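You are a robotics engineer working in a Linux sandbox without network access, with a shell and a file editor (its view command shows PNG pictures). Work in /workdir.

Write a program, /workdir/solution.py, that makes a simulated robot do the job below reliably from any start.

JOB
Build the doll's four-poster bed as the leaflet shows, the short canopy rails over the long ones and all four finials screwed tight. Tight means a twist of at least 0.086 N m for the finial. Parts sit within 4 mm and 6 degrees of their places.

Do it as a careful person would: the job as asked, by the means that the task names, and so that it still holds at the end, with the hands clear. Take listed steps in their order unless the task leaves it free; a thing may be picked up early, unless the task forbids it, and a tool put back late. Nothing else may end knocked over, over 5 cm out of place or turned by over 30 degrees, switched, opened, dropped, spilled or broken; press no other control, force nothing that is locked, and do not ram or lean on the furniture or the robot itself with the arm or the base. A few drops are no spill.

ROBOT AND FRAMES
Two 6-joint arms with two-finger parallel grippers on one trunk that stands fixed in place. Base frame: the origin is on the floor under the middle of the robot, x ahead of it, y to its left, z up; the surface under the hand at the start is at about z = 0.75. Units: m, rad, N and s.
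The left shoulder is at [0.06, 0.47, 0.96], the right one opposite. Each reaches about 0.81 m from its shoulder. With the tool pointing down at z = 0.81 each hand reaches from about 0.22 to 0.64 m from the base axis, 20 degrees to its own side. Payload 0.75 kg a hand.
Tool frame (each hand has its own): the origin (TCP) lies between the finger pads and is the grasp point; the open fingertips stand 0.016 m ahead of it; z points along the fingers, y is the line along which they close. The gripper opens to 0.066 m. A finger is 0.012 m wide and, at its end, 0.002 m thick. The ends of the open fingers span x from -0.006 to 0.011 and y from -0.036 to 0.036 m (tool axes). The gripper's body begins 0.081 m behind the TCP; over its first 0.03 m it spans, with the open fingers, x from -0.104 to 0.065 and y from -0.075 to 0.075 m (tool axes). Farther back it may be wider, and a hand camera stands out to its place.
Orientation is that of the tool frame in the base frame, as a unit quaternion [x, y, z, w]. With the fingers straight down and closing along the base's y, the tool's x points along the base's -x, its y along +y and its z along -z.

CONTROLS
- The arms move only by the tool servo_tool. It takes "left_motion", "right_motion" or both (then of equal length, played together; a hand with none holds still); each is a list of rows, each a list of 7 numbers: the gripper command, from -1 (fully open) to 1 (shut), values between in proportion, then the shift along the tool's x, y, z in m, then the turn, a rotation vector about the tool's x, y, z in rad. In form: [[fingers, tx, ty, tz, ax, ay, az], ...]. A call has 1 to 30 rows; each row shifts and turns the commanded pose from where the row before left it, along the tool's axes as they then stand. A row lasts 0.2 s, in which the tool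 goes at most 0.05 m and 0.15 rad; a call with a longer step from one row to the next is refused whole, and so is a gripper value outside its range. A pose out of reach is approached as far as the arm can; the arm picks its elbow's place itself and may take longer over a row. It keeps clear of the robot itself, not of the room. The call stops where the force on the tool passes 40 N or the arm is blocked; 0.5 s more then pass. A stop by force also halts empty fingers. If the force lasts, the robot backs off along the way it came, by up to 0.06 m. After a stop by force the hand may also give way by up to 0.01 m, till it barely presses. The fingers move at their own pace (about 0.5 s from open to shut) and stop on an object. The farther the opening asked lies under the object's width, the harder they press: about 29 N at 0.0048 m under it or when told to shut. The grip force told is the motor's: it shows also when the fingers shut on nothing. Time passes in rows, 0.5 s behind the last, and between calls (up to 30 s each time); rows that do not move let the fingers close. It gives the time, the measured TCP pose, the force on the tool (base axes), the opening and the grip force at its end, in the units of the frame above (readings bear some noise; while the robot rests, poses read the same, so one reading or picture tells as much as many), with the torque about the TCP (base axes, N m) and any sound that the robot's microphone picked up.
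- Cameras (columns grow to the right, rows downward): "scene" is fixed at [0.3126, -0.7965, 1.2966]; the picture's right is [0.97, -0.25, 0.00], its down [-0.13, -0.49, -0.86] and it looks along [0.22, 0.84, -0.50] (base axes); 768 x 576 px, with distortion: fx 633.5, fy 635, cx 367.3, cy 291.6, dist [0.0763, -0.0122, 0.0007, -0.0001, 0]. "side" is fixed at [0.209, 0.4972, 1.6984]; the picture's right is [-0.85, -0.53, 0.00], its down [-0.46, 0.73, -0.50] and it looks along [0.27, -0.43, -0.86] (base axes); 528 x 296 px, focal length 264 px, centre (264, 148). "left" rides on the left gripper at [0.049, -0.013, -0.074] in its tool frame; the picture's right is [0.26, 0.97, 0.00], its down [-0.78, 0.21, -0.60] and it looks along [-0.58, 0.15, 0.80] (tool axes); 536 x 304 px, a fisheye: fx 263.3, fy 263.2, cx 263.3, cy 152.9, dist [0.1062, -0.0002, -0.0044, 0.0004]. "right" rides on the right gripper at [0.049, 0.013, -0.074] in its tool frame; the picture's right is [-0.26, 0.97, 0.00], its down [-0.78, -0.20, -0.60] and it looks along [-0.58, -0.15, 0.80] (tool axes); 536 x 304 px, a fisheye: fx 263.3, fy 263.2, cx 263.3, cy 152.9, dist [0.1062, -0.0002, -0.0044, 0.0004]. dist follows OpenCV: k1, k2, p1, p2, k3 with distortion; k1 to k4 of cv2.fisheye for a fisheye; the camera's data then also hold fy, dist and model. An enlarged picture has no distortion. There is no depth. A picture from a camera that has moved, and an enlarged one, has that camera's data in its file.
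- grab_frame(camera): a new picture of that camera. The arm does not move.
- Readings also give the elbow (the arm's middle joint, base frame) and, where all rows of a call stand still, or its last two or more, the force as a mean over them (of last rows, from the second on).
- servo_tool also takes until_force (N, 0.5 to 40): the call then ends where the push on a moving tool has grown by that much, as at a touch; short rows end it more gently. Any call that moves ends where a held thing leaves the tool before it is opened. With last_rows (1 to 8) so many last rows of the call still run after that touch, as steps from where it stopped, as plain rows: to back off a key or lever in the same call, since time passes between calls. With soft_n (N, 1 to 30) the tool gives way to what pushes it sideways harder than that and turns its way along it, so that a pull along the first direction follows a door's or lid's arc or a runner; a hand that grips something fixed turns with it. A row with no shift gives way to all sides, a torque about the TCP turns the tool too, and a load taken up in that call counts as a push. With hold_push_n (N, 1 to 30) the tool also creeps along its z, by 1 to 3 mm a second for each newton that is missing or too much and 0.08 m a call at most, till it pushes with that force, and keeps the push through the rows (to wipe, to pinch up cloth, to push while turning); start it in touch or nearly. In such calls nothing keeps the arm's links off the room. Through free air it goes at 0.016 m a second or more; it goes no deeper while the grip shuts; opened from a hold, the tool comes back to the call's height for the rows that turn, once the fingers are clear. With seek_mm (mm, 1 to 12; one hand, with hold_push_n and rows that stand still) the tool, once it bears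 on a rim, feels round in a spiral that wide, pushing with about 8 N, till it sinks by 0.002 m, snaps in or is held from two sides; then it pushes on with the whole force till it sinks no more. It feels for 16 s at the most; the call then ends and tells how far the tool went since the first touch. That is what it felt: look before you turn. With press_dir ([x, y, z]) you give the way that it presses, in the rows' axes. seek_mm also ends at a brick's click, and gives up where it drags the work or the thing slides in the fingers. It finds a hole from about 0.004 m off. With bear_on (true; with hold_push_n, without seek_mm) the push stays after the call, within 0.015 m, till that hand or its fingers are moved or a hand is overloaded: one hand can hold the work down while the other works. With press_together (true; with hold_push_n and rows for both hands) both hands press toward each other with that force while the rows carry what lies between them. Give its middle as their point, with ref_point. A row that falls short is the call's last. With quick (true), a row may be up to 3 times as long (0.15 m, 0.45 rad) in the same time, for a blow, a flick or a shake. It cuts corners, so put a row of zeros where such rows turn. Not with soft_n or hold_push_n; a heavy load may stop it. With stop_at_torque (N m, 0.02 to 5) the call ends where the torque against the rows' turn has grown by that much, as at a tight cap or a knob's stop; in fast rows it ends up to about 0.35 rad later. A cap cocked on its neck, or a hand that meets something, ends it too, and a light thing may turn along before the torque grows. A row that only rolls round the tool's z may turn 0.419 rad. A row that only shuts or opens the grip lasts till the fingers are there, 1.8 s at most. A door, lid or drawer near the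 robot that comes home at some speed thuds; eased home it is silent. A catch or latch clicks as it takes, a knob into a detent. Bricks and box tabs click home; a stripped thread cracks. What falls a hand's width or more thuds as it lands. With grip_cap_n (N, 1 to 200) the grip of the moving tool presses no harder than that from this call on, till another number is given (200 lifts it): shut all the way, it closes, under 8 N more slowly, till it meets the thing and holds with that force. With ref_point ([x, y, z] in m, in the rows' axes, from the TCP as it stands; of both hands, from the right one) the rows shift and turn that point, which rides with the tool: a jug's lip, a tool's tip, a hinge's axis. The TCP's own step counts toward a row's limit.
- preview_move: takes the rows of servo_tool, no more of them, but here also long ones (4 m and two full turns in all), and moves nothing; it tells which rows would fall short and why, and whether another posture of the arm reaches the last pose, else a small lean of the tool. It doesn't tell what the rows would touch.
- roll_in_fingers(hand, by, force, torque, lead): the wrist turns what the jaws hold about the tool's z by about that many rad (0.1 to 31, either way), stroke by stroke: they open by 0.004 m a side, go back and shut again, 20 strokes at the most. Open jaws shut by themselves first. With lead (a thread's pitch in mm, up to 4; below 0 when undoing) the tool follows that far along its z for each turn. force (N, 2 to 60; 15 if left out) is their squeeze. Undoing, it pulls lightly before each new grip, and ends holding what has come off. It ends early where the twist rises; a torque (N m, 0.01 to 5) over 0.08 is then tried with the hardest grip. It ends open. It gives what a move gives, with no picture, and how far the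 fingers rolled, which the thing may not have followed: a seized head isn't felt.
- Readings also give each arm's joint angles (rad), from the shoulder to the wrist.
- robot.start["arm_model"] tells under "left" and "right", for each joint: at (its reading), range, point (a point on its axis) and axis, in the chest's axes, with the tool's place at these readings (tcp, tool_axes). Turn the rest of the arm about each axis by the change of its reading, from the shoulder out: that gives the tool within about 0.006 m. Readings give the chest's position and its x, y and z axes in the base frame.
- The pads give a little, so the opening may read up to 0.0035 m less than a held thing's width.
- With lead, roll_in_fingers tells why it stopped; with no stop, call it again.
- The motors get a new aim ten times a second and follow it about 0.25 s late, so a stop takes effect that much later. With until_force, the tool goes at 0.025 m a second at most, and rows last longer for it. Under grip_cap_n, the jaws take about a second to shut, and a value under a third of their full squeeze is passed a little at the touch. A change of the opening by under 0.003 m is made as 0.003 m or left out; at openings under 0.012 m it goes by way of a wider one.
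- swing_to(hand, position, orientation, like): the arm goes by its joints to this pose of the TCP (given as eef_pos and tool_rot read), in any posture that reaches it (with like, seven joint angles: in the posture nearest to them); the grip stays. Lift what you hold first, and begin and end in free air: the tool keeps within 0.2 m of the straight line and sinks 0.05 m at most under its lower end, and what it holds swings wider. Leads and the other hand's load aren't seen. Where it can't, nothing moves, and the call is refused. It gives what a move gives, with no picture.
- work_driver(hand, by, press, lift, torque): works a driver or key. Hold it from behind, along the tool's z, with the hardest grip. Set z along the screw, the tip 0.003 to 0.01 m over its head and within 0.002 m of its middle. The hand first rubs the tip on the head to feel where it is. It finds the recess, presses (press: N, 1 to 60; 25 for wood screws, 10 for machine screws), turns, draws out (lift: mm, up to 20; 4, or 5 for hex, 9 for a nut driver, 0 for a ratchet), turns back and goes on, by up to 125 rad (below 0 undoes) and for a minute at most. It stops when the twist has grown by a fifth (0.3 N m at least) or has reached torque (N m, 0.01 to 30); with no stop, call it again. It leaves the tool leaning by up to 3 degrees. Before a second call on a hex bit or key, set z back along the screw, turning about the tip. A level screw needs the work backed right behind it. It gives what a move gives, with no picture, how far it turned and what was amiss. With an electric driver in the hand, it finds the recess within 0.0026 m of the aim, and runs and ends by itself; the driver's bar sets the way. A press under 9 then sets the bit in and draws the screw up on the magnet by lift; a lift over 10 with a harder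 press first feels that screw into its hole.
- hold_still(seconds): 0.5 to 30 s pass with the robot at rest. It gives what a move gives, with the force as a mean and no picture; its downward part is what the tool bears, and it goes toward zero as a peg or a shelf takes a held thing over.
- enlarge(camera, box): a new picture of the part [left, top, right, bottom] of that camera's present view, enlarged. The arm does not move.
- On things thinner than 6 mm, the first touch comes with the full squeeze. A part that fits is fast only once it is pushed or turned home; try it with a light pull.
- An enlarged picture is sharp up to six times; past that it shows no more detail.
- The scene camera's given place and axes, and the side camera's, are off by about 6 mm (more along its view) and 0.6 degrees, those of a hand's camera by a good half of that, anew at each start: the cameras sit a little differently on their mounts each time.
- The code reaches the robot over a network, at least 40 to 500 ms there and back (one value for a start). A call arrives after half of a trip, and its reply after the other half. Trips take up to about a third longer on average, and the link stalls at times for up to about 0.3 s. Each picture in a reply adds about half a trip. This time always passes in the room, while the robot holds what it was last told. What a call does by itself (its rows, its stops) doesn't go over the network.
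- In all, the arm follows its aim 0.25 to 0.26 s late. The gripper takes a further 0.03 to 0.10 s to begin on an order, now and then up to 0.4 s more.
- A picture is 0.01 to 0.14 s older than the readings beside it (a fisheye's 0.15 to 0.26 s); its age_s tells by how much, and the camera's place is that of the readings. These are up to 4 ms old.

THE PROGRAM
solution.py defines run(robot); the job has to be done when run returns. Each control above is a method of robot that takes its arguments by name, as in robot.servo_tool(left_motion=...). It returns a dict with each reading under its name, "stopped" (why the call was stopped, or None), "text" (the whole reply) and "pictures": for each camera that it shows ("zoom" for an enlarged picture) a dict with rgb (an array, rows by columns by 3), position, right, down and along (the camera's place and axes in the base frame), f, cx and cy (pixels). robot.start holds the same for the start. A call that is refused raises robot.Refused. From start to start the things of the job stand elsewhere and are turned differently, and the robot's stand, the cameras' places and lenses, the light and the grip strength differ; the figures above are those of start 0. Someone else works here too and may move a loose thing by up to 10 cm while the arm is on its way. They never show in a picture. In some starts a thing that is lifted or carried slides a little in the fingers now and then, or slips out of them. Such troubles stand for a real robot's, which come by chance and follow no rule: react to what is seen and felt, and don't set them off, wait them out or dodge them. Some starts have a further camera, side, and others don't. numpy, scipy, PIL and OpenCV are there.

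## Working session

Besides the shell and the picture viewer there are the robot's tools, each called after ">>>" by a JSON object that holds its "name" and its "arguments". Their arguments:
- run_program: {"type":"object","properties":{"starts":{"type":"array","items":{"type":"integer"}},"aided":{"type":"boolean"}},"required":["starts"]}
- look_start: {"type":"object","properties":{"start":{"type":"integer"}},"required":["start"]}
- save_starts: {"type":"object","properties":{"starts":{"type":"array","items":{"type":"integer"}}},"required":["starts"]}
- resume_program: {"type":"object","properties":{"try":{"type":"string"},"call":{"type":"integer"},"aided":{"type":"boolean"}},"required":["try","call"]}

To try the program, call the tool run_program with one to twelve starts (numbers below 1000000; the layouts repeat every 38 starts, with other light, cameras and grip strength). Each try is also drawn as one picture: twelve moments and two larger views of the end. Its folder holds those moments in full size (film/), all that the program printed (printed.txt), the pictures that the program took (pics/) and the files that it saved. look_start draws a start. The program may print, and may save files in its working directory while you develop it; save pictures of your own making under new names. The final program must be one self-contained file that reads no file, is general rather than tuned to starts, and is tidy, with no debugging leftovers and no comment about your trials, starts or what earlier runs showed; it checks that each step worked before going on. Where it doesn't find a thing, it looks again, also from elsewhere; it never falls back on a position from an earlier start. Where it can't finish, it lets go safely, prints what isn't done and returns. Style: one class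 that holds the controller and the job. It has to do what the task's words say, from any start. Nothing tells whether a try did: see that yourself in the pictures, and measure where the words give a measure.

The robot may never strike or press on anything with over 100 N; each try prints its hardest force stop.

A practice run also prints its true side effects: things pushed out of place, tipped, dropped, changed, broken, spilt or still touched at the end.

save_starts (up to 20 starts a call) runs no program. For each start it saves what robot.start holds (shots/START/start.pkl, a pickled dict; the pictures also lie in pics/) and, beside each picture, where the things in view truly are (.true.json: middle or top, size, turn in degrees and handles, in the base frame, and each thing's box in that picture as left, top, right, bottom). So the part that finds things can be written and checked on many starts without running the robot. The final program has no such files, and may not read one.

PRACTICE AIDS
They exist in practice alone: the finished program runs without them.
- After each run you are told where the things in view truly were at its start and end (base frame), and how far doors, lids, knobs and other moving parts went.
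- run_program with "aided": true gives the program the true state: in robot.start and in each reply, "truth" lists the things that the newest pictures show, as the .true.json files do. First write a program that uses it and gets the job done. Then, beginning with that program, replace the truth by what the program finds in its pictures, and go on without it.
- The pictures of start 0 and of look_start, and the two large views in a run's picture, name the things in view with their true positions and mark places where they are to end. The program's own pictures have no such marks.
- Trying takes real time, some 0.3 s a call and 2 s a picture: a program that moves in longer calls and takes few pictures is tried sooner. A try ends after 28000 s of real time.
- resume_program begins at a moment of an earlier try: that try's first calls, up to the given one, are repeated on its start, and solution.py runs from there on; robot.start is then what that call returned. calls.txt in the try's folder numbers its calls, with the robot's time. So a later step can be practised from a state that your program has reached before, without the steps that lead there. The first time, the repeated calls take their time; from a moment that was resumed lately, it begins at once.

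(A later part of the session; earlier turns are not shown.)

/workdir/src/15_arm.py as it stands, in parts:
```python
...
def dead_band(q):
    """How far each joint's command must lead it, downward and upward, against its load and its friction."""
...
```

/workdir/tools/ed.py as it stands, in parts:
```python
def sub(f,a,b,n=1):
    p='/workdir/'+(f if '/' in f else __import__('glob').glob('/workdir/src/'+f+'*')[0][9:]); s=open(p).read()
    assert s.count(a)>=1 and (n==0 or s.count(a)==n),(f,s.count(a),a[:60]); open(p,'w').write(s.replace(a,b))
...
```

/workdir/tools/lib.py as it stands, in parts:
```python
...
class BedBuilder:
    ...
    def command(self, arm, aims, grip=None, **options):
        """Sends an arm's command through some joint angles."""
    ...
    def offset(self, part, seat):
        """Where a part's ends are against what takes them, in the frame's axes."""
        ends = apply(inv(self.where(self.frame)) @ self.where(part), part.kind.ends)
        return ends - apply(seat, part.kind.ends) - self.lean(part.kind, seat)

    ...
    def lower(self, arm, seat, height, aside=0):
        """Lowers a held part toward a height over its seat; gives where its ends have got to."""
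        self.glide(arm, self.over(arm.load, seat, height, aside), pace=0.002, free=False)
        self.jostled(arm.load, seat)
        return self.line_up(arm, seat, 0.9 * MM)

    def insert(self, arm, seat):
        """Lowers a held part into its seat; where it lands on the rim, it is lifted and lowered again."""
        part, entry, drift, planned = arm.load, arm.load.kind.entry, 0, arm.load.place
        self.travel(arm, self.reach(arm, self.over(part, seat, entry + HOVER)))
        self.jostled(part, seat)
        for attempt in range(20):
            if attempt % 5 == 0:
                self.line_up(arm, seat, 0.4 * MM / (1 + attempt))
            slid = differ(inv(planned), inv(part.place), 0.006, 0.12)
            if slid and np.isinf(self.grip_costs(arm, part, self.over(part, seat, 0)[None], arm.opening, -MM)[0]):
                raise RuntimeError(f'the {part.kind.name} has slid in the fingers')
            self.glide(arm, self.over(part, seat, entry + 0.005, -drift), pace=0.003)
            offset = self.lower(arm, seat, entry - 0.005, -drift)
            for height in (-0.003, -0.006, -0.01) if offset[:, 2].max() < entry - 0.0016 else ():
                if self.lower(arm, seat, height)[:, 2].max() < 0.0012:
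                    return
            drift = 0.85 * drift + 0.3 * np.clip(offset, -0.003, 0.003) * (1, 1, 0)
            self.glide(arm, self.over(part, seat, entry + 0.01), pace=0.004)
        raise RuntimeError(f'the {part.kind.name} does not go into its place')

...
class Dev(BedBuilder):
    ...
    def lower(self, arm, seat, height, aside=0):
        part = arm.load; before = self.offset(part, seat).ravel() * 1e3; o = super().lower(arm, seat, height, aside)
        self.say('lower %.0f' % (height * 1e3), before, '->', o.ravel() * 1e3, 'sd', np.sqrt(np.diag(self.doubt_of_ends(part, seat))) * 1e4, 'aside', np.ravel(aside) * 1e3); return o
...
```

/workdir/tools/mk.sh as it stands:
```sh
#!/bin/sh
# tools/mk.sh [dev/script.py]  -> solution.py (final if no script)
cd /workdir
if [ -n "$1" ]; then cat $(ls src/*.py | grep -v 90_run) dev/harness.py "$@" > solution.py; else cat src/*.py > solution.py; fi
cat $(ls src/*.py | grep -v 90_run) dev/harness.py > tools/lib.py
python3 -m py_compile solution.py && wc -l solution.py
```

```bash
cd /workdir && cat src/50_moving.py src/77_screwing.py src/80_job.py src/90_run.py; cat dev/job.py
```

```text
    # ------------------------------------------------------------ moving

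    def reach(self, arm, tools):
        """The joint readings at which the tool truly has some poses."""
        return joint_angles(inv(self.where(arm.base)) @ tools @ inv(arm.tool.place)) - arm.offsets

    @staticmethod
    def within_range(q):
        folded = q[..., 2] + 0.5 * q[..., 4] * np.cos(q[..., 3]) > 3.05
        return ((q > JOINT_RANGE[0]) & (q < JOINT_RANGE[1])).all(-1) & ~folded & (outreach(q) > 0.12)

    def tool_at(self, arm, q):
        return self.where(arm.base) @ links(q + arm.offsets)[-1] @ arm.tool.place

    def balls(self, arm, q, opening):
        """Balls that fill an arm and its hand at some joint angles."""
        base, poses = self.where(arm.base), links(q + arm.offsets)
        return np.concatenate([moved(base @ poses[-1], hand_balls(arm.side, opening))]
                              + [moved(base @ poses[k], balls) for k, balls in ARM_BALLS.items()], -2)

    def floor(self):
        """The height that the arms stay above: the table's, unless the bed or a tray stands in an unknown place."""
        return TABLE + max([self.corners(thing)[:, 2].max() + 0.02
                            for base in filter(self.is_lost, self.bases) for thing in self.family(base)], default=0)

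    def room(self, balls, skip=()):
        """The least gap between each set of balls and the table with all that is on it."""
        points, radii = balls.reshape(-1, 4)[:, :3], 1.1 * balls.reshape(-1, 4)[:, 3]
        gaps, reach = np.minimum(points[:, 2] - self.floor() - radii, 0.03), radii + 0.03
        low, high = (points.T - reach).copy(), (points.T + reach).copy()
        for thing in self.things + self.keep_outs:
            if thing not in skip:
                corners = self.corners(thing)
                near = np.flatnonzero(((low < corners.max(0)[:, None]) & (high > corners.min(0)[:, None])).all(0))
                away = distance(thing.kind.model, apply(inv(self.where(thing)), points[near]), reach[near])
                gaps[near] = np.minimum(gaps[near], away - radii[near])
        return gaps.reshape(balls.shape[:-1]).min(-1)

    def clearance(self, arm, q, opening):
        """The least gap round an arm and its load, the other arm included, at many joint angles."""
        other, balls = self.other(arm), self.balls(arm, q, opening)
        if arm.load:
            balls = np.concatenate([balls, moved(self.tool_at(arm, q) @ arm.load.place, arm.load.kind.model.balls)], -2)
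        return np.minimum(self.room(balls, [arm.load]), gap_between(balls, self.balls(other, other.q, other.opening)))

    def command(self, arm, aims, grip=None, **options):
        """Sends an arm's command through some joint angles."""
        arm.grip = arm.grip if grip is None else grip
        rows = [[float(1 - 2 * arm.grip / WIDEST), *step] for leg in zip([arm.aim] + aims, aims) for step in strides(*leg)]
        for first in range(0, len(rows), 30):
            reply = self.read(self.robot.servo_tool(**{f'{arm.name}_motion': rows[first:first + 30]}, **options))
            if reply['stopped'] or 'out of reach' in reply['text']:
                arm.aim = arm.q + RESTING_LEAD
                raise RuntimeError(f'the {arm.name} arm fell short: {reply["stopped"] or "out of reach"}')
        arm.aim = aims[-1]
        return reply

    def drive(self, arm, path, grip=None, free=True, wait=0, rest=1, **options):
        """Takes the joints through a path, with the command leading them by their load and friction."""
        lead, anchor, aims = np.clip(arm.aim - arm.q, *dead_band(arm.q)), arm.q, [arm.aim] * wait
        for q in path:
            moves = np.abs(q - anchor) > (0.0004, 0.0008, 0.0008, 0.002, 0.002, 0.002)
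            lead = np.where(moves, np.where(q < anchor, *dead_band(q)), lead)
            anchor = np.where(moves, q, anchor)
            aims.append(anchor + lead)
        reply = self.command(arm, aims + aims[-1:] * rest, grip, **options)
        if free:
            arm.aim = arm.aim + 0.3 * (arm.q - anchor)
        if any(each.load and each.opening < EMPTY for each in self.arms):
            raise RuntimeError('a part has slipped out of the fingers')
        return reply

    def ease(self, arm):
        """Takes the push off whatever an arm bears on."""
        self.command(arm, [arm.q + dead_band(arm.q).mean(0)])

    def closest(self, arm, q, tool):
        """Joint angles, on from some others, that give the tool a pose, or come as close to it as their range allows."""
        exact = np.unwrap([q, self.reach(arm, tool)], axis=0)[1]
        if (np.clip(exact, *FULL_RANGE) == exact).all():
            return exact
        return least_squares(lambda trial: twist(inv(tool) @ self.tool_at(arm, trial)) * np.repeat((1000, 150), 3),
                             np.clip(q, *JOINT_RANGE), bounds=FULL_RANGE).x

    def glide(self, arm, tool, pace=0.012, **options):
        """Moves the tool straight to a pose."""
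        start, path = self.where(arm.tool), [arm.q]
        step = twist(inv(start) @ tool)
        count = int(max(np.linalg.norm(step[:3]), 0.2 * np.linalg.norm(step[3:])) / pace) + 1
        for part in np.linspace(0, 1, count + 1)[1:]:
            path.append(self.closest(arm, path[-1], start @ nudge(step * part)))
        return self.drive(arm, path[1:], **options)

    def settle(self, arm, tool, tolerance):
        """Glides to a pose, and again while the tool has come to rest too far from it."""
        for _ in range(3):
            if np.linalg.norm((self.where(arm.tool) - tool)[:3, 3]) > tolerance:
                self.glide(arm, tool, pace=0.008)

    @staticmethod
    def between(stops, pace):
        """Joint angles along straight legs through some stops."""
        path = [stops[0]]
        for a, b in zip(stops, stops[1:]):
            steps = np.array([screws(q) @ (b - a) for q in np.linspace(a, b, 4)])
            length = max(np.linalg.norm(steps[:, :3], axis=1).max(), 0.33 * np.linalg.norm(steps[:, 3:], axis=1).max(),
                         0.15 * np.abs(b - a).max())
            path.extend(np.linspace(a, b, int(length / pace) + 2)[1:])

    def route(self, arm, goal, opening):
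        """Stops on a clear way to some joint angles, or None; ways grow from both ends till two of them join."""
        ends = np.array([arm.q, goal])
        end_gaps, tools = self.clearance(arm, ends, opening), self.tool_at(arm, ends)

        def is_clear(a, b):
            for path in (self.between([a, b], pace) for pace in (0.06, 0.012)):
                away = np.linalg.norm((self.tool_at(arm, path)[:, None] - tools) * (0.2, 0.2, 0.2, 1), axis=(2, 3))
                wanted = np.minimum(0.022 * care, (end_gaps + 0.15 * care ** 2 * away).min(1) - 0.003)
                if outreach(path).min() < min(0.1, outreach(arm.q) - MM) or (self.clearance(arm, path, opening) < wanted).any():
                    return False
            return True

        def onward(q, size):
            tool = self.tool_at(arm, q)
            back = unit((arm.shoulder - tool[:3, 3]) * (1, 1, 0))
            move = self.random.uniform(0, 1, 3) @ [EZ, 0.7 * back, -0.7 * tool[:3, 2]] + self.random.normal(0, 0.3, 3)
            swing = (self.random.choice([*ends, self.resting(arm)]) - q) * self.random.random(6) ** 2
            return np.clip(self.reach(arm, shift(*move * size) @ tool) + 3 * size * swing, *EASY_RANGE)

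        trees = [[arm.q]], [[goal]]
        for attempt in range(500):
            care, side = 1 - attempt / 900, attempt % 2
            way = trees[side][int(len(trees[side]) * self.random.random() ** 2)]
            if attempt:
                way = way + [onward(way[-1], self.random.uniform(0.03, min(0.1 + 0.01 * attempt, 0.3)))]
                if not is_clear(*way[-2:]):
                    continue
                trees[side].append(way)
            others = trees[1 - side]
            for other in [min(others, key=lambda other: np.abs(other[-1] - way[-1]).sum())] + others[1:][-2:]:
                if is_clear(way[-1], other[-1]):
                    stops = other + way[::-1] if side else way + other[::-1]
                    for k in range(len(stops) - 2, 0, -1):
                        if is_clear(stops[k - 1], stops[k + 1]):
                            del stops[k]
                    return self.safer(arm, stops, is_clear) if arm.load else stops
        return None

    def safer(self, arm, stops, is_clear):
        """Bends a clear way so that the load is carried low, not far and well in from the table's edge."""
        def risk(way):
            path = np.linspace(way[:-1], way[1:], 7)
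            places = self.tool_at(arm, path) @ arm.load.place
            steps = np.linalg.norm(np.diff(places * (0.1, 0.1, 0.1, 1), axis=0), axis=(2, 3))
            perils = self.peril(arm.load, places) + 0.5
            return (steps * (perils[1:] + perils[:-1])).sum()

        way = np.array([stops[0]] + [a + (b - a) * part for a, b in zip(stops, stops[1:]) for part in (0.3, 1)])
        least, checks = risk(way), 0
        for k in self.random.integers(1, len(way) - 1, 400):
            pulled = way[k] + ((way[k - 1] + way[k + 1]) / 2 - way[k]) * self.random.random(6) * self.random.random()
            trial, tool = way.copy(), shift(*self.random.normal(0, 0.025, 3)) @ self.tool_at(arm, pulled)
            trial[k] = np.clip(self.reach(arm, tool), *EASY_RANGE)
            if checks < 50 and risk(trial) < 0.99 * least:
                checks += 1
                if is_clear(trial[k - 1], trial[k]) and is_clear(trial[k], trial[k + 1]):
                    way, least = trial, risk(trial)
        return list(way)

    def travel(self, arm, goal, grip=None):
        """Takes an arm through free air to some joint angles; the other arm, if empty, makes way where it must."""
        opening, other = max(arm.opening, grip or 0), self.other(arm)
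        blocked = gap_between(self.balls(arm, goal, opening), self.balls(other, other.q, other.opening)) < 0.02
        stops = None if blocked and not other.load else self.route(arm, goal, opening)
        if stops is None and not other.load:
            way_out = self.route(other, self.resting(other), other.opening)
            if way_out:
                self.follow(other, way_out)
            stops = self.route(arm, goal, opening)
        if stops is None:
            raise RuntimeError(f'the {arm.name} arm finds no clear way')
        self.follow(arm, stops, grip)

    def follow(self, arm, stops, grip=None):
        path = self.between(stops, 0.01)
        slow = np.flatnonzero(self.clearance(arm, path, arm.opening) < 0.028)
        rows = np.unique(np.r_[np.arange(0, len(path), 4), slow - slow % 2, len(path) - 2, len(path) - 1])
        self.drive(arm, path[rows[1:]], grip)

    def rest(self, arms=None):
        for arm in arms or self.arms:
            if np.abs(arm.q - self.resting(arm)).max() > 0.05:
                self.travel(arm, self.resting(arm))

    @staticmethod
    def resting(arm):
        return np.array([-0.2 * arm.side, -0.5, 1.6, 0, 1.3, 0])

    # ------------------------------------------------------------ screwing finials

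    def widest_stroke(self, finial):
        """The arm that can best turn a finial, and the poses of its tool, from the finial, through one stroke."""
        chosen, width, strokes = FINIAL.grips[:, 1, 1] > 0.99, FINIAL.widths[0], []
        grips, counts = spins(48)[:, None] @ FINIAL.grips[chosen], np.arange(48)
        tools = self.where(self.frame) @ shift(*finial.place[:2, 3], CANOPY) @ grips
        for arm in self.arms:
            q = self.reach(arm, np.array([tools, shift(0, 0, 0.008) @ tools]))
            strain = (self.awkwardness(q) + 30 * np.maximum(0, 0.6 - q[..., 2])).max(0)
            free = np.isfinite(strain) & (q[0, ..., 4] > 0.35)
            free[free] = self.room(self.balls(arm, q[0][free], width + PLAY), [finial]) > 0
            costs = np.maximum.accumulate([np.roll(np.where(free, strain, np.inf), k, 0) for k in counts])
            costs += FINIAL.costs[chosen] + 100 / (counts[:, None, None] + 1)
            costs[:4] = costs[:, self.grip_costs(arm, finial, tools, width, 0) >= CRAMPED] = np.inf
            count, first, k = np.unravel_index(costs.argmin(), costs.shape)
            strokes.append((costs.min(), arm, grips[first - counts[:count + 1], k]))
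        cost, arm, stroke = min(strokes, key=lambda entry: entry[0])
        if np.isinf(cost):
            raise RuntimeError('no hand has room to turn the finial')
        return arm, stroke

    def stroke(self, arm, finial, grips, squeeze, limits=(np.inf,)):
        """Turns a finial in one stage for each limit, till the twist passes it, and comes back open; gives the twists.

        Without a squeeze the fingers stay open, so that the twists are only the joints' friction.
        """
        tools = self.where(self.frame) @ shift(*finial.place[:3, 3]) @ grips
        path, twists = self.reach(arm, tools), []
        if (np.clip(path, *FULL_RANGE) != path).any():
            raise RuntimeError('the finial has moved out of reach')
        self.settle(arm, tools[0], 1.2 * MM)
        for stage, limit in zip(np.array_split(np.arange(len(path)), len(limits)), limits):
            reply = self.drive(arm, path[stage], 0 if squeeze else None, free=False, wait=not twists, rest=0,
                               grip_cap_n=squeeze or UNCAPPED)
            twists.append(reply[f'{arm.name}_ft_torque'][2])
            if twists[-1] > limit or arm.opening < FINIAL.widths[0] - 3 * MM:
                break
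        self.drive(arm, path[np.r_[stage[-1]:0:-2, 0]], FINIAL.widths[0] + PLAY, wait=1, grip_cap_n=UNCAPPED)
        if squeeze:
            x, y, z = finial.place[:3, 3]
            self.reset(finial, self.frame, shift(x, y, max(z - PITCH * stage[-1] / 48, CANOPY)), (1, 1, 0.3, 5, 5, 0))
            self.loosen(self.frame, np.multiply((0.05, 0.05, 0, 0, 0, 0.3), squeeze))
            self.verify([arm], finial)
        return np.array(twists)

    def tighten(self, finial):
        """Runs a finial down in a light grip, then turns it in a firm one till it has borne the twist twice running."""
        self.finials.sort(key=lambda each: each is finial)  # after a setback the others get their turn first
        arm, grips = self.widest_stroke(finial)
        self.rest([self.other(arm)])
        start = self.where(self.frame) @ shift(*finial.place[:3, 3]) @ grips[0]
        self.travel(arm, self.reach(arm, start @ BACK), FINIAL.widths[0] + PLAY)
        self.verify([arm], finial)
        for _ in range(400 // len(grips)):
            left = int(48 * (finial.place[2, 3] - CANOPY) / PITCH)
            self.stroke(arm, finial, grips[:max(left, 0) + 10], LIGHT)
            if left + 10 < len(grips):
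                break
        short, borne = grips[:9], 0
        friction = np.max([self.stroke(arm, finial, short, None, [np.inf] * (len(short) // 2)) for _ in range(2)], 0)
        for _ in range(10):
            twists = self.stroke(arm, finial, short, FIRM, friction + 2 * TIGHT)
            borne = borne + 1 if (twists - friction[:len(twists)]).max() > 1.2 * TIGHT else 0
            if borne == 2:
                self.tight.append(finial)
                return self.glide(arm, self.where(arm.tool) @ BACK)
        raise RuntimeError('the finial does not come tight')

    # ------------------------------------------------------------ the job

    def sits(self, part, seat):
        place = inv(self.where(self.frame)) @ self.where(part)
        if np.linalg.norm((place - seat)[:3, 3]) > 0.02:
            return False
        seat = max(seat @ part.kind.alike, key=lambda each: each[:3, 0] @ place[:3, 0])
        offset, (*tilt, yaw) = self.offset(part, seat), rotvec(inv(seat) @ place)
        square = part.kind is FINIAL or np.hypot(*tilt) < 0.1 and abs(yaw) < 0.2
        sway = 0.011 if seat[2, 3] > STUD[2] else 0.003
        return square and np.abs(offset[:, :2]).max() < sway and -0.008 < offset[:, 2].max() < 0.003

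    def occupant(self, sort, seat):
        """The part that has been left sitting in a seat, or None."""
        return next((part for part in self.family(self.frame) if part.kind is sort and self.sits(part, seat)), None)

    def is_seated(self, part):
        return any(sort is part.kind and self.sits(part, seat) for sort, seat in STEPS)

    def is_open(self, sort, seat):
        """Whether a seat is empty, and no later part on the same posts stands for it being filled."""
        ends = apply(seat, sort.ends)[:, :2]
        later = [(other, above) for other, above in STEPS
                 if above[2, 3] > seat[2, 3] and cdist(ends, apply(above, other.ends)[:, :2]).min() < MM]
        return not any(self.occupant(*step) for step in [(sort, seat)] + later)

    def install(self, sort, seat):
        for arm in self.arms:
            if arm.load and arm.load.kind is not sort:
                self.put_aside(arm)
        parts = [part for part in self.things if part.kind is sort and (self.holder(part) or not self.is_seated(part))]
        if all(map(self.is_lost, parts)):
            self.hidden.clear()
            raise RuntimeError(f'no {sort.name} is to be seen')
        arm, seat = self.fetch([part for part in parts if not self.is_lost(part)], seat @ sort.alike)
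        part = arm.load
        self.insert(arm, seat)
        self.let_go(arm, self.frame)
        self.verify(self.arms, part)
        if not self.sits(part, seat):
            raise RuntimeError(f'the {sort.name} does not sit in its place')

    def withdraw(self, arm):
        """Takes a hand back from where something went wrong; a part that already sits in a seat stays there."""
        if arm.load:
            self.set_fingers(arm, 0)
            if arm.opening < EMPTY:
                self.lose(arm.load)
                arm.load = None
            elif self.is_seated(arm.load):
                self.let_go(arm, self.frame)
        if arm.grip == 0 and not arm.load:
            self.release(arm)
        elif self.clearance(arm, arm.q, arm.opening) < 0.008:
            tool = self.where(arm.tool)
            self.glide(arm, shift(0, 0, arm.load.kind.entry + HOVER) @ tool if arm.load else tool @ BACK, pace=0.006)

    def check_load(self, arm):
        """Sees how a part lies in the fingers; if it can't be made out, it is put down and looked for there."""
        part = arm.load
        for _ in range(2):
            self.suspect(part, 2)
            views = self.inspect([arm], self.where(arm.tool)[:3, 3], [part], 0.08)
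            if not self.belied(views, [part]):
                return
        self.put_aside(arm)
        self.lose(part)

    def recover(self):
        """After a setback: frees the hands and finds out where everything is now."""
        for arm in sorted(self.arms, key=lambda arm: arm.load is not None):
            self.withdraw(arm)
        self.rest()
        for arm in self.arms:
            if arm.load:
                self.check_load(arm)
        self.review()

    def check(self):
        self.review()
        self.rest()
        self.checked = len(self.tasks()) == 1

    def tasks(self):
        """What is still to do, in order, as (words, method, arguments)."""
        if not self.surveyed:
            return [('find the kit and build the bed', self.survey, ())]
        lost = [thing for thing in self.things if self.is_lost(thing) and thing not in self.hidden]
        return ([(f'find a {thing.kind.name}', self.search, (thing,)) for thing in lost]
                + [(f'fit a {step[0].name}', self.install, step) for step in STEPS if self.is_open(*step)]
                + [('tighten a finial', self.tighten, (finial,)) for finial in self.finials if finial not in self.tight]
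                + [('check the finished bed', self.check, ())] * (not self.checked))

    def build(self):
        """Works through the tasks; a setback is answered by a fresh look and a new try."""
        setbacks, shaken = [], False
        while (tasks := self.tasks()) and len(setbacks) < 25 and setbacks.count(len(tasks)) < 6:
            words, method, arguments = ('recover', self.recover, ()) if shaken else tasks[0]
            shaken = not self.attempt(words, method, *arguments)
            if shaken:
                setbacks.append(len(tasks))
                self.shunned += [arm.q for arm in self.arms]
            elif method in (self.install, self.tighten):
                self.shunned.clear()
        if tasks:
            for arm in self.arms:
                self.attempt('withdraw', self.withdraw, arm)
                if arm.load:
                    self.attempt('let go', self.put_aside, arm)
            self.attempt('take the hands away', self.rest)
            print('Not done:', '; '.join(words for words, _, _ in tasks))

    def attempt(self, words, method, *arguments):
        try:
            method(*arguments)
        except (RuntimeError, ValueError, self.robot.Refused) as trouble:
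            print(f'Setback while trying to {words}: {trouble}')
            return False
        return True


def run(robot):
    BedBuilder(robot).build()
def run(robot):
    import json
    cfg = json.load(open('/workdir/dev/cfg.json')); t = time.process_time()
    d = Dev(robot, cfg.get('state')); d.until = cfg.get('until', 99)
    try: d.build()
    except Exception: traceback.print_exc(file=sys.stdout)
    d.report(); d.dump('end'); d.say('cpu', time.process_time() - t)
```

```bash
cd /workdir && cat tools/ed.py && python3 - <<'E'
import sys; sys.path.insert(0,'tools')
from ed import *
sub('76','''            for height in (-0.003, -0.006, -0.01) if offset[:, 2].max() < entry - 0.0016 else ():
                if self.lower(arm, seat, height)[:, 2].max() < 0.0012:
                    return
''','''            if offset[:, 2].max() < entry - 0.0016:
                for height, slack in ((-0.003, 0), (-0.006, 0), (-0.01, entry / 6)):
                    if self.lower(arm, seat, height)[:, 2].max() < 0.0012 + slack:
                        return
''')
sub('50','''        self.command(arm, [arm.q + dead_band(arm.q).mean(0)])
''','''        band = dead_band(arm.q)
        self.command(arm, [arm.q + (np.clip(arm.aim - arm.q, *band) + band.mean(0)) / 2])
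''')
E
cat src/20_models.py src/15_arm.py; cat dev/cfg.json
```

```text
def sub(f,a,b,n=1):
    p='/workdir/'+(f if '/' in f else __import__('glob').glob('/workdir/src/'+f+'*')[0][9:]); s=open(p).read()
    assert s.count(a)>=1 and (n==0 or s.count(a)==n),(f,s.count(a),a[:60]); open(p,'w').write(s.replace(a,b))
def fn(f,name,new):
    "replace a whole function or method"
    import re
    p='/workdir/'+(f if '/' in f else __import__('glob').glob('/workdir/src/'+f+'*')[0][9:]); L=open(p).read().split('\n')
    i=[k for k,l in enumerate(L) if re.match(r'\s*def '+name+r'\(',l)]; assert len(i)==1,(name,i); i=i[0]
    ind=len(L[i])-len(L[i].lstrip()); j=i+1
    while j<len(L) and (not L[j].strip() or len(L[j])-len(L[j].lstrip())>ind): j+=1
    while not L[j-1].strip(): j-=1
    if L[i-1].strip().startswith('@'): i-=1
    L[i:j]=new.strip('\n').split('\n') if new else []
    if not new: del L[i-(1 if ind else 2):i]
    open(p,'w').write('\n'.join(L))


# ---------------------------------------------------------------- the kit (sizes in mm)

TABLE = 0.75
OTHER, RED, PALE, GREY, BRASS = range(5)
CORNERS = list(itertools.product((-135, 135), (80, -80)))
POCKETS = (-87, -29, 29, 87)
STUD = np.array([0, 0, 189 * MM])  # the top of a post


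def spins(count):
    return turn(EZ, np.linspace(0, 2 * np.pi, count, endpoint=False))


def holds(width, points, depths, tilts, cost, faces=(pose(),), leans=(0,)):
    """Ways to grip a part across the y of some faces, at points that lie a depth beyond the TCP.

    With a lean the fingers close in askew, and the part swings square between them as it is lifted.
    """
    grips = []
    for (x, y, z), depth, tilt, face, flip, lean in itertools.product(points, depths, tilts, faces, spins(2), leans):
        at, askew = shift(x * MM, y * MM, z * MM) @ face @ turn(EY, np.pi - np.radians(tilt)) @ flip, abs(np.sin(lean))
        grips.append(Record(tool=at @ shift(-3 * MM, 0, -depth * MM), width=width * MM, span=(width + 11 * askew) * MM,
                            approach=at @ turn(EX, lean) @ shift(-3 * MM, 0, -(depth + 5.6 * askew) * MM),
                            cost=cost(x + y, z, depth, tilt) + 16 * askew))
    return grips


def kind(name, model, grips=(), alike=2, entry=0, ends=((0, 0, 0),), rests=(pose(),), grain=2.5):
    """A sort of thing: shape, grips, symmetry, how deep its ends enter their seat, how it can lie, how finely it is sought."""
    def gap(tool, opening):
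        balls = moved(tool, np.r_[hand_balls(1, opening), HAND_CAMERA * (1, -1, 1, 1)])
        return (distance(model, balls[:, :3]) - balls[:, 3]).min()

    grips = [g for g in grips if gap(g.tool, g.width + 16 * MM) > 5 * MM and gap(g.approach, g.span + 12 * MM) > 3 * MM]
    sort = Record(name=name, model=model, alike=spins(alike), entry=entry * MM, ends=np.array(ends) * MM, grain=grain * MM,
                  rests=[shift(*-apply(T, model.middle)[:2], -apply(T, model.corners)[:, 2].min()) @ T for T in rests],
                  turned_over=pose())
    sort.grips, sort.widths, sort.approaches, sort.spans, sort.costs = (
        np.array([getattr(g, field) for g in grips]) for field in ('tool', 'width', 'approach', 'span', 'cost'))
    return sort


def strip(name, length, width, height, stations, entry, holes=()):
    """A slat or a canopy rail."""
    rims = [circle(x, z, 3.45, (0, up), (0, up)) for x in holes for z, up in ((height, 1), (0, -1))]
    model = shape(blocks(RED if holes else PALE, [slab(0, 0, length, width, 0, height)]), marks=rims, rounding=0.8)
    points = [(x, 0, height / 2) for x in stations]
    grips = holds(width, points, (7, 17.5 - height / 2), range(-60, 61, 10),
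                  lambda x, z, depth, tilt: (x / 100) ** 2 + (tilt / 60) ** 2 + depth / 3)
    grips += holds(height, points, (10,), range(-45, 46, 15), lambda x, *_: 4 + (x / 100) ** 2,
                   turn(EX, (np.pi / 2, -np.pi / 2)), (0, 0.3, -0.3, 0.6, -0.6))
    for roll in (0.12, 0.25, 0.45):
        grips += holds(width * np.cos(roll) + height * np.sin(roll), points, (10,), range(-30, 31, 15),
                       lambda x, *_: 4 + 30 * roll + (x / 100) ** 2, turn(EX, (roll, -roll)))
    sort = kind(name, model, grips, entry=entry, ends=np.outer(holes or (-76, 76), EX), rests=turn(EX, (0, np.pi / 2)),
                grain=length / 60)
    sort.turned_over = shift(0, 0, height * MM) @ turn(EX, np.pi)
    return sort


def board(name, height):
    """A headboard or footboard."""
    def arch(y):
        return height - 89.4 + np.sqrt(89.4 ** 2 - y ** 2)
    tongue = [(-40, 13), (-40, 0), (40, 0), (40, 13)]
    panel = [(62, 13)] + [(y, arch(y)) for y in np.linspace(62, -62, 15)] + [(-62, 13)]
    model = shape(plate(RED, tongue + panel, 8, (slice(4), slice(4, None))), rounding=0.8)
    top, faces = [(0, y, arch(y) - 18) for y in (-44, -22, 0, 22, 44)], [turn(EZ, np.pi / 2)]
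    rim = [(0, y, z) for y in (-54, -32, 0, 32, 54) for z in (arch(y) - 10, 8 + 13 * (abs(y) > 40))]
    grips = holds(8, top, (0,), range(-90, 91, 15), lambda x, z, depth, tilt: (x / 30) ** 2 + (tilt / 60) ** 2, faces)
    grips += holds(8, rim, (10,), range(-180, 180, 20), lambda *_: 7, faces, (0, 0.4, -0.4, 0.7, -0.7))
    leaning = turn(EY, np.radians((30, 60)))[:, None] @ turn(EX, np.radians((0, 90, 160, 200, 270)))
    return kind(name, model, grips, entry=13, ends=np.outer((-40, 40), EY), grain=5,
                rests=[*turn(EY, (0, np.pi / 2)), *leaning.reshape(-1, 4, 4)])


def post():
    profile = [(42, 7), (47, 10), (52, 7), (59, 9), (67, 9.9), (149, 6.9), (154, 9), (165, 9)]
    model = shape(blocks(RED, [slab(0, 0, 10.8, 10.8, 0, 17), slab(0, 0, 19.8, 19.8, 17, 42)]), turned(RED, profile, [-1]),
                  turned(BRASS, [(165, 2.9), (188, 2.9), (189, 2)], [-1]), rounding=0.8)
    grips = [g for z in (72, 100, 128, 158) for g in holds(
        2 * np.interp(z, *np.transpose(profile)), [(0, 0, z)], (0,), (0, 20, 35, 50, 65, 80, 95, 115),
        lambda x, z, depth, tilt: z / 60 + (tilt / 70) ** 2, spins(16))]
    grips += [g for z in (72, 100, 128) for g in holds(
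        2 * np.interp(z, *np.transpose(profile)), [(0, 0, z)], (9,), (50, 70, 90, 110, 130), lambda *_: 5, spins(16))]
    return kind('post', model, grips, alike=4, entry=17, rests=turn(EY, np.radians((0, 65, 90, 115))), grain=3.2)


def finial():
    profile = [(0, 7.5), (3.5, 10.5), (12, 10.5), (17.5, 9.4), (22.5, 5.5), (26, 1.3)]
    model = shape(turned(BRASS, profile, range(5)), marks=[circle(0, 26, 1.3, (0, 1), (0, 1))])
    grips = holds(21, [(0, 0, 9.5)], (5, 10), (0, 15, 25, 35, 45, 55, 65, 78, 90, 110),
                  lambda x, z, depth, tilt: (tilt / 50) ** 2 + depth / 10, spins(24))
    grips += holds(26, [(0, 0, 13)], (10,), (0,), lambda *_: 6, spins(24) @ turn(EX, np.pi / 2))
    return kind('finial', model, grips, alike=24, entry=2.8, rests=turn(EY, (0, np.radians(95))))


def frame():
    beams = [slab(x, y, 26, 26, 24, 60) for x, y in CORNERS]
    beams += [slab(0, y, 250, 16, 28, 56) for y in (-80, 80)] + [slab(x, 0, 20, 140, 28, 56) for x in (-135, 135)]
    cuts = [slab(x, y, 11.4, 11.4, 42, 70) for x, y in CORNERS]
    cuts += [slab(x, 0, 8.4, 80.4, 42, 70) for x in (-135, 135)] + [slab(x, 0, 27, 164.2, 50, 70) for x in POCKETS]
    feet = Record(solids=blocks(RED, [slab(x, y, 16, 16, 0, 24) for x, y in CORNERS]).solids, edges=[], flanks=[])
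    return kind('frame', shape(blocks(RED, beams, cuts), feet, rounding=0.5), grain=6)


def tray(name, base, fittings, contents):
    """A tray of the kit with the parts that come on it, as (kind, x, y, z); only its upper edges show well."""
    pieces = [blocks(GREY, [base]), blocks(PALE, fittings)]
    for piece in pieces:
        piece.edges = [e for e in piece.edges if e[0, 8] + e[0, 11] > 0]
    result = kind(name, shape(*pieces, rounding=1), alike=1, grain=5.7)
    result.contents = [(sort, shift(x * MM, y * MM, z * MM)) for sort, x, y, z in contents]
    return result


FRAME, POST, FINIAL = frame(), post(), finial()
HEADBOARD, FOOTBOARD = board('headboard', 105), board('footboard', 68)
SLAT = strip('slat', 163, 26, 10, (-66, -50, -30, 0, 30, 50, 66), 6)
LONG_RAIL = strip('long rail', 298, 18, 8, range(-105, 106, 35), 24, (-135, 135))
SHORT_RAIL = strip('short rail', 188, 18, 8, (-72, -50, -25, 0, 25, 50, 72), 16, (-80, 80))
TRAYS = [
    tray('rail tray', slab(0, 0, 322, 84, 0, 8), [slab(x, 0, 10, 76, 8, 16) for x in (-90, 90)],
         [(LONG_RAIL, 0, y, 16) for y in (-26, 26)]),
    tray('slat tray', slab(0, 0, 210, 330, 0, 8), [slab(x, 0, 10, 316, 8, 16) for x in (-50, 50)],
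         [(SLAT, 0, y, 16) for y in (-142, -84, -26, 32)] + [(SHORT_RAIL, 0, y, 16) for y in (88, 142)]),
    tray('post tray', slab(0, 4.5, 230, 301, 0, 8), [slab(0, 0, 170, 132, 8, 22), slab(0, 135, 210, 34, 8, 26)],
         [(HEADBOARD, -45, 0, 9), (FOOTBOARD, 45, 0, 9)] + [(POST, x, 135, 9) for x in (-84, -28, 28, 84)])]
ROBOT_STAND = kind('stand', shape(blocks(OTHER, [slab(-100, 0, 580, 1400, 0, 835)]
                                         + [slab(20, y, 290, 220, 835, 990) for y in (-470, 470)])))
LEAFLET = kind('leaflet', shape(plate(OTHER, [(140, 0), (340, 0), (295, 280), (280, 280)], 500)))

# The leaflet's steps, as (kind, seat). The frame's x points to the foot end, its y away from the robot.
STEPS = [(sort, shift(x * MM, y * MM, z * MM) @ turn(EZ, np.radians(yaw))) for sort, x, y, z, yaw in (
    [(SLAT, x, 0, 50, 90) for x in POCKETS]
    + [(HEADBOARD, -135, 0, 43, 0), (FOOTBOARD, 135, 0, 43, 0)]
    + [(POST, x, y, 43, 0) for x, y in CORNERS]
    + [(LONG_RAIL, 0, y, 208, 0) for y in (80, -80)]
    + [(SHORT_RAIL, x, 0, 216, 90) for x in (-135, 135)]
    + [(FINIAL, x, y, 230, 0) for x, y in CORNERS])]

PATCHES = [np.array([x, y]) for x in (0.36, 0.6) for y in (-0.5, -0.25, 0, 0.25, 0.5)]  # these cover the table
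INLAND = 0.42  # from here on, what falls is safe from the table's near edge
BACK = shift(0, 0, -0.045)  # where the tool waits before it closes in on a part
HOVER = 0.015  # how far a carried part stays over its seat
CANOPY = 0.224  # the height of the short rails' tops, where the finials end up
PITCH = 0.001
TIGHT = 0.086
LIGHT, FIRM, UNCAPPED = 6, 25, 200  # limits for the grip, in N
EMPTY = 0.003  # fingers that shut farther than this hold nothing
PLAY = 0.012  # how much wider than a part the fingers open
CRAMPED = 20  # the cost of a grip that leaves less room than is wanted
COVERED = 60  # the cost of taking a part from under another


# ---------------------------------------------------------------- the arms

SHOULDER = np.array([0.06, 0.47, 0.96])
ELBOW_OFFSET, LINK, HAND = 0.05955, 0.3, 0.1997
UPPER_ARM = np.hypot(ELBOW_OFFSET, LINK)
JOINTS = [(EZ, pose()), (EY, pose()), (EY, shift(ELBOW_OFFSET, 0, LINK) @ turn(EY, -np.pi / 2)),
          (EX, shift(LINK, 0, 0)), (EY, pose()), (EX, pose())]
FLANGE = shift(HAND, 0, 0) @ turn(EY, np.pi / 2)
JOINT_RANGE = np.array([(-2.0, -1.7, 0.43, -2.95, 0.2, -2.95), (2.0, 1.17, 2.5, 2.95, 2.1, 2.95)])
EASY_RANGE, FULL_RANGE = JOINT_RANGE + [[0.12], [-0.05]], JOINT_RANGE + [[-0.08], [0.04]]
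ARM_MASSES, LINK_WEIGHT = ((1, (0.02, 0, 0.2)), (2, (0.17, 0, 0)), (6, (0, 0, -0.115))), 7.5
RESTING_LEAD = np.array([0, -7, -9, 0, -3, 0]) / 1000
READING_NOISE = np.array([0.1, 0.1, 0.1, 1, 1, 1]) / 1000
WIDEST = 0.066
CAMERA_MOUNTS = {'left': nudge(np.array([48.75, -12.75, -74.54, -543.8, -418.4, 1264.5]) / 1000),
                 'right': nudge(np.array([47.8, 13.36, -73.84, -447.9, -582.5, 1759.1]) / 1000)}


def links(q):
    """Poses of the six links and of the tool, from the shoulder, for one set of joint angles or many."""
    poses = [pose()]
    for k, (axis, offset) in enumerate(JOINTS):
        poses.append(poses[-1] @ offset @ turn(axis, q[..., k]))
    return poses[1:] + [poses[-1] @ FLANGE]


def screws(q):
    """The shift and turn of the tool, in its own axes, that each joint makes."""
    *poses, tool = links(q)
    return np.array([adjoint(inv(tool) @ T)[:, 3:] @ axis for T, (axis, _) in zip(poses, JOINTS)]).T


def joint_angles(tool):
    """Joint angles for poses of the tool from the shoulder, with the elbow up; stretched where out of reach."""
    wrist = tool @ inv(FLANGE)
    x, y, z = np.moveaxis(wrist[..., :3, 3], -1, 0)
    waist, rise, span = np.arctan2(y, x), np.arctan2(z, np.hypot(x, y)), np.sqrt(x * x + y * y + z * z)
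    above = np.arccos(np.clip((UPPER_ARM ** 2 + span ** 2 - LINK ** 2) / (2 * UPPER_ARM * span), -1, 1))
    below = np.arccos(np.clip((LINK ** 2 + span ** 2 - UPPER_ARM ** 2) / (2 * LINK * span), -1, 1))
    shoulder, pitch = np.pi / 2 - rise - above - np.arctan2(ELBOW_OFFSET, LINK), below - rise
    M = turn(EY, -pitch) @ turn(EZ, -waist) @ wrist
    return np.stack([waist, shoulder, pitch - shoulder + np.pi / 2, np.arctan2(M[..., 1, 0], -M[..., 2, 0]),
                     np.arccos(np.clip(M[..., 0, 0], -1, 1)), np.arctan2(M[..., 0, 1], M[..., 0, 2])], -1)


def strides(start, end):
    """Shifts and turns of the tool, each short enough for a row, that take the joints straight from a start to an end."""
    for count in itertools.count(2):
        tools = links(np.linspace(start, end, count))[-1]
        steps = np.array([twist(step) for step in inv(tools[:-1]) @ tools[1:]])
        if (np.linalg.norm(steps.reshape(-1, 2, 3), axis=2) < (0.046, 0.138)).all():
            return steps.tolist()


def outreach(q):
    """How far the wrist is from the upright axis of the first joint."""
    return ELBOW_OFFSET * np.cos(q[..., 1]) + LINK * (np.sin(q[..., 1]) + np.sin(q[..., 1] + q[..., 2]))


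def dead_band(q):
    """How far each joint's command must lead it, downward and upward, against its load and its friction."""
    poses, torques = links(q), np.zeros(6)
    for link, centre in ARM_MASSES:
        for k in range(min(link, 5) + 1):
            lever = apply(poses[link], centre) - poses[k][:3, 3]
            torques[k] -= LINK_WEIGHT * np.cross(poses[k][:3, :3] @ JOINTS[k][0], lever)[2]
    sag = torques * (0, -2.9, -1.48, -8.42, -4.37, 0)
    friction = (2.44, 8.57, 6.71, 2.26, 3.77, 2.82) + np.abs(torques) * (0, 1.55, 0, 0, 0, 0)
    return np.array([sag - friction, sag + friction]) / 1000


def rods(*segments):
    """Balls (x, y, z, radius) strung between pairs of balls that are given in mm."""
    balls = []
    for a, b in np.array(segments, float):
        part, length = 0, max(np.linalg.norm(b[:3] - a[:3]), 1e-6)
        while part < 1 - 0.3 * b[3] / length:
            balls.append(a + (b - a) * part)
            part += 1.1 * balls[-1][3] / length
        balls.append(b)
    return np.array(balls) * MM


FINGER = rods([(0.5, 1.8, 14.7, 2), (-24, 10, -50, 10.5)], [(7, 1.8, 14.7, 2), (14, 6.5, -24, 7)],
              [(20, 8.5, -36, 9), (18, 11, -54, 12)], [(3, 4.5, -4, 5), (-2, 13, -52, 13.5)],
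              [(-9, 12, -70, 16), (9, 12, -70, 16)], [(19, 13, -36, 7), (22, 20, -50, 8.5)])
PALM = rods([(-15, -60, -97, 21), (-15, 60, -97, 21)], [(7, -60, -97, 21), (7, 60, -97, 21)],
            [(-99, -10, -110, 16), (-45, -10, -127, 16)], [(-99, 10, -110, 16), (-45, 10, -127, 16)],
            [(-5, 0, -135, 37), (-5, 0, -200, 37)])
HAND_CAMERA = rods([(50, -13, -84, 17), (30, -13, -98, 13)])
ARM_BALLS = {1: rods([(0, 0, 225, 45), (0, 0, 300, 45)]), 2: rods([(0, 0, 0, 50), (270, 0, 0, 36)])}


def hand_balls(side, opening):
    """Balls that fill a hand, in its tool's axes; side is 1 for the left hand and -1 for the right."""
    shut = np.r_[FINGER, FINGER * (1, -1, 1, 1), PALM, HAND_CAMERA * (1, side, 1, 1)]
    slide = np.zeros_like(shut)
    slide[:2 * len(FINGER), 1] = np.repeat([0.5, -0.5], len(FINGER))
    return shut + np.multiply.outer(opening, slide)


def moved(T, balls):
    centres = apply(T, balls[..., :3])
    return np.concatenate([centres, np.broadcast_to(balls[..., 3:], centres.shape[:-1] + (1,))], -1)


def gap_between(balls, others):
    """The least gap between each of many sets of balls and one further set."""
    a, b = balls[..., :3], others[:, :3]
    squares = (a * a).sum(-1)[..., None] + (b * b).sum(-1) - 2 * a @ b.T
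    return ((np.sqrt(np.abs(squares)) - others[:, 3]).min(-1) - balls[..., 3]).min(-1)
{"until":99,"odds":{"slat":0.3,"headboard":0.5,"footboard":0.5,"post":0.2,"long rail":0.3,"short rail":0.4,"finial":0.5}}
```

```bash
cd /workdir && rm -rf runs/030_*/pics runs/030_*/ov runs/030_*/st/v*; for s in 82 83 84 85 87; do rm -rf runs/031_start$s/{pics,ov} runs/031_start$s/st/v*; done; rm -rf tmp/src_v7; cp -r src tmp/src_v7; tools/mk.sh dev/job.py; ls dev; du -sh runs; cat dev/harness.py
```

```text
2172 solution.py
cfg.json
drop.py
fin1.py
fin2.py
fin3.py
fin4.py
fin5.py
harness.py
job.py
survey.py
tq.py
1.2G	runs


# ================================================================ development harness
import pickle, time, io, os, sys, traceback
cv2.setNumThreads(1)
try:
    import threadpoolctl; threadpoolctl.threadpool_limits(1)
except Exception: pass
np.set_printoptions(precision=1, suppress=True, linewidth=200)
KINDS = {k.name: k for k in [FRAME, POST, FINIAL, HEADBOARD, FOOTBOARD, SLAT, LONG_RAIL, SHORT_RAIL, ROBOT_STAND, LEAFLET] + TRAYS}
class Pk(pickle.Pickler):
    def persistent_id(self, o):
        if isinstance(o, Record) and KINDS.get(getattr(o, 'name', None)) is o: return o.name
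class Un(pickle.Unpickler):
    def persistent_load(self, n): return KINDS[n]
class Spy:
    def __init__(s, robot): s.r = robot; s.start = robot.start; s.Refused = robot.Refused; s.n = 0; s.truth = {}; s.f = open('replies.pkl', 'wb'); s.last = robot.start
    def __getattr__(s, name):
        def call(**k):
            r = getattr(s.r, name)(**k); s.n += 1; s.last = r
            pickle.dump((s.n, name, k, {a: b for a, b in r.items() if a not in ('pictures', 'truth', 'text')} | {'truth': [(t['name'], t['centre'], t['yaw'], t['tilt']) for t in r.get('truth') or []] if name == 'enlarge' else None}), s.f); s.f.flush()
            if r.get('truth'): s.truth = r['truth']
            pass
            for l in r['text'].split('\n'):
                if not l.startswith(('left_', 'right_', 'chest', 'clock')) and 'joints allow' not in l and name != 'enlarge': print('#%d' % s.n, 'TEXT', l[:300], file=open('log.txt', 'a'))
            return r
        return call
def desc(k, n):
    g = k.grips[n]; p = apply(g, [.003, 0, 0]) * 1e3; return '(%d,%d,%d t%d w%d)' % (*p.round(), round(np.degrees(np.arccos(-g[2, 2]))), k.spans[n] * 1e3)
class Dev(BedBuilder):
    def __init__(self, robot, state=None):
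        os.makedirs('st', exist_ok=True); os.makedirs('ov', exist_ok=True)
        if state is None: super().__init__(Spy(robot))
        else:
            self.__dict__.update(Un(open(state, 'rb')).load()); self.__dict__.pop('floor', 0); self.__dict__.setdefault('shunned', []); self.bases = [self.frame] + self.trays
            if robot is not None: self.robot = Spy(robot); self.read(robot.start)
            else: self.robot = Record(n=0, truth={})
    def dump(self, name, **more):
        Pk(open('st/%s.pkl' % name, 'wb')).dump({**{k: v for k, v in vars(self).items() if k not in ('robot', 'fits')}, **more})
    def say(self, *a): print('#%d' % self.robot.n, *a, flush=True, file=open('log.txt', 'a') if isinstance(self.robot, Spy) else sys.stdout)
    def develop(self, arm, picture):
        if isinstance(self.robot, Spy): self.dump('v%04d' % self.robot.n, shot=(arm.name, {**picture, 'rgb': cv2.imencode('.jpg', picture['rgb'], [cv2.IMWRITE_JPEG_QUALITY, 97, cv2.IMWRITE_JPEG_SAMPLING_FACTOR, cv2.IMWRITE_JPEG_SAMPLING_FACTOR_444])[1]}))
        view = super().develop(arm, picture); view.n = self.robot.n; view.arm = arm
        view.canvas = cv2.resize(picture['rgb'][..., ::-1], None, fx=2, fy=2, interpolation=cv2.INTER_CUBIC)
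        m = cv2.resize((view.arm_depth < 5).astype(np.uint8), view.canvas.shape[1::-1], interpolation=cv2.INTER_NEAREST)
        cv2.drawContours(view.canvas, cv2.findContours(m, cv2.RETR_LIST, cv2.CHAIN_APPROX_NONE)[0], -1, (255, 0, 255), 1)
        cv2.imwrite('ov/%04d.jpg' % view.n, view.canvas)
        return view
    def match(self, view, thing, *a):
        fit = super().match(view, thing, *a)
        if fit: fit.view, fit.thing = view, thing; self.__dict__.setdefault('fits', []).append(fit); del self.fits[:-40]
        return fit
    def paint(self, fit, used, tell=True):
        if getattr(self, 'quiet', False): return
        for u, w in zip(fit.marks.pixel, fit.matched):
            c = ((0, 255, 0) if w > 0.3 else (255, 255, 0)) if used else (0, 0, 255)
            cv2.circle(fit.view.canvas, tuple(np.rint(((u + 0.5) * 2 - 0.5) * 4).astype(int)), 6, c, -1, cv2.LINE_AA, 2)
        cv2.imwrite('ov/%04d.jpg' % fit.view.n, fit.view.canvas)
        mid = adjoint(shift(*-fit.thing.kind.model.middle)) @ fit.step
        if tell: self.say('   see' if used else '   REJ', fit.view.arm.name[0], fit.thing.kind.name, fit.thing.number, 'n%d q%.2f s%.1f' % (len(fit.matched), fit.quality, fit.surprise), mid * 1e3)
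    def learn(self, rates, information, pull):
        for fit in getattr(self, 'fits', []):
            if fit.information is information: self.paint(fit, True)
        super().learn(rates, information, pull)
    def observe(self, view, thing):
        fit = super().observe(view, thing)
        if fit and fit.quality <= CREDIBLE: self.paint(fit, False)
        return fit
    def track(self, views, thing):
        self.quiet, self.trail, was, t = True, [], thing.place, time.process_time()
        q = super().track(views, thing); self.quiet = False; each = []
        for v in views:
            m = self.marks(v, [thing], 5)
            if len(m.pixel) >= 12:
                f = fine_step(v, m, self.looseness(thing, (0.1, 0.1, 0.1, 1, 1, 1)), np.zeros(6), 1); f.view, f.thing = v, thing
                self.paint(f, q and q > CREDIBLE, False); each.append('%s%d:%d/%.2f' % (v.arm.name[0], v.n, len(m.pixel), f.quality))
        if q is not None: self.say('   trk' if q > CREDIBLE else '   LOST', thing.kind.name, thing.number, 'q%.2f' % q, *each, 'h%d' % len(self.trail), adjoint(shift(*-thing.kind.model.middle)) @ twist(inv(was) @ thing.place) * 1e3, *(['%.2f' % x for x in self.trail] if len(self.trail) > 1 else []))
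        return q
    def agreement(self, *a):
        q = super().agreement(*a); self.__dict__.setdefault('trail', []).append(q or 0); return q
    def refit(self, views, part, guess):
        fit = super().refit(views, part, guess); m = part.kind.model.middle
        self.say('   refit', len(views), part.kind.name, apply(guess, m) * 1e3, '->', apply(fit.place, m) * 1e3, np.degrees(rotvec(fit.place)), 'p%.2f q%.2f c%.1f' % (fit.proof, self.agreement(views, [part]) or 0, self.crowding(part) * 1e3)); return fit
    def lose(self, thing): self.say('LOSE', thing.kind.name, thing.number, self.where(thing)[:3, 3] * 1e3); super().lose(thing)
    def find(self, part, *a):
        r = super().find(part, *a); self.say('FOUND' if r else 'notfound', part.kind.name, part.number, apply(self.where(part), part.kind.model.middle) * 1e3, 'up', self.where(part)[2, :3] * 100); return r
    def pick(self, arm, part, n): self.say('pick', arm.name, part.number, desc(part.kind, n)); super().pick(arm, part, n)
    def hand_over(self, g, t, part, n, place): self.say('over', t.name, desc(part.kind, n), place[:3, 3] * 1e3); super().hand_over(g, t, part, n, place)
    def clasp(self, arm, part, n):
        try: super().clasp(arm, part, n)
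        finally: self.say('clasp', arm.name, 'opening %.1f of %.1f' % (arm.opening * 1e3, part.kind.spans[n] * 1e3))
    def shove(self, part): super().shove(part); self.say('SHOVE', self.is_lost(part))
    def lower(self, arm, seat, height, aside=0):
        part = arm.load; before = self.offset(part, seat).ravel() * 1e3; o = super().lower(arm, seat, height, aside)
        self.say('lower %.0f' % (height * 1e3), before, '->', o.ravel() * 1e3, 'sd', np.sqrt(np.diag(self.doubt_of_ends(part, seat))) * 1e4, 'aside', np.ravel(aside) * 1e3); return o
    def drive(self, arm, *a, **k):
        r = super().drive(arm, *a, **k)
        if getattr(self, 'felt', None) is not None and k.get('free') is False and 'grip_cap_n' in k: self.felt.append('%.2f/%.1f' % (r[arm.name + '_ft_torque'][2], arm.opening * 1e3))
        return r
    def stroke(self, arm, finial, grips, squeeze, *a):
        self.felt = []
        try: return super().stroke(arm, finial, grips, squeeze, *a)
        finally: self.say('stroke', arm.name[0], len(grips), 't%.0f' % np.degrees(np.arccos(-grips[0][2, 2])), 'N%s' % squeeze, *self.felt, finial.place[:3, 3] * 1e3, *['yaw %d' % t['yaw'] for t in self.robot.truth if t['name'] == 'finial' and np.linalg.norm(t['centre'] - self.where(finial)[:3, 3]) < 0.04], 'bed', self.frame.place[:2, 3] * 1e3)
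    def install(self, sort, seat):
        super().install(sort, seat)
        part = min((t for t in self.family(self.frame) if t.kind is sort), key=lambda t: np.linalg.norm(t.place[:3, 3] - seat[:3, 3]))
        self.say('DONE', min((twist(inv(s) @ part.place) for s in seat @ sort.alike), key=np.linalg.norm) * 1e3)
    def attempt(self, words, method, *a):
        self.count = getattr(self, 'count', -1) + 1; self.dump('task%02d' % self.count)
        k = next((str(k) for k, s in enumerate(STEPS) if len(a) == 2 and s[1] is a[1]), words[:2] + str(getattr(a[0], 'number', '') if a else ''))
        self.say('=== STEP', k, 'task%02d' % self.count, words, 'cpu %.0f' % time.process_time(), time.strftime('%X'))
        def call():
            try: method(*a)
            except Exception as e:
                self.say('MISHAP', repr(e), '/'.join(f.name for f in traceback.extract_tb(e.__traceback__)[1:])); raise
        if os.path.exists('/workdir/dev/STOP') or self.count >= getattr(self, 'until', 99): raise KeyError('stop')
        return super().attempt(words, call)
    def report(self):
        sd = np.sqrt(np.diag(self.covariance)) * 1e3
        for a in self.arms: self.say(a.name, 'dq', a.offsets * 1e3, sd[a.joints.states], 'cam', twist(inv(CAMERA_MOUNTS[a.name]) @ a.camera.place) * 1e3, sd[a.camera.states], 'base', twist(shift(*-a.shoulder) @ a.base.place) * 1e3)
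        for t in self.things: self.say(t.number, t.kind.name, apply(self.where(t), t.kind.model.middle) * 1e3, np.degrees(rotvec(self.where(t))), 'rel', twist(t.place) * 1e3)
```

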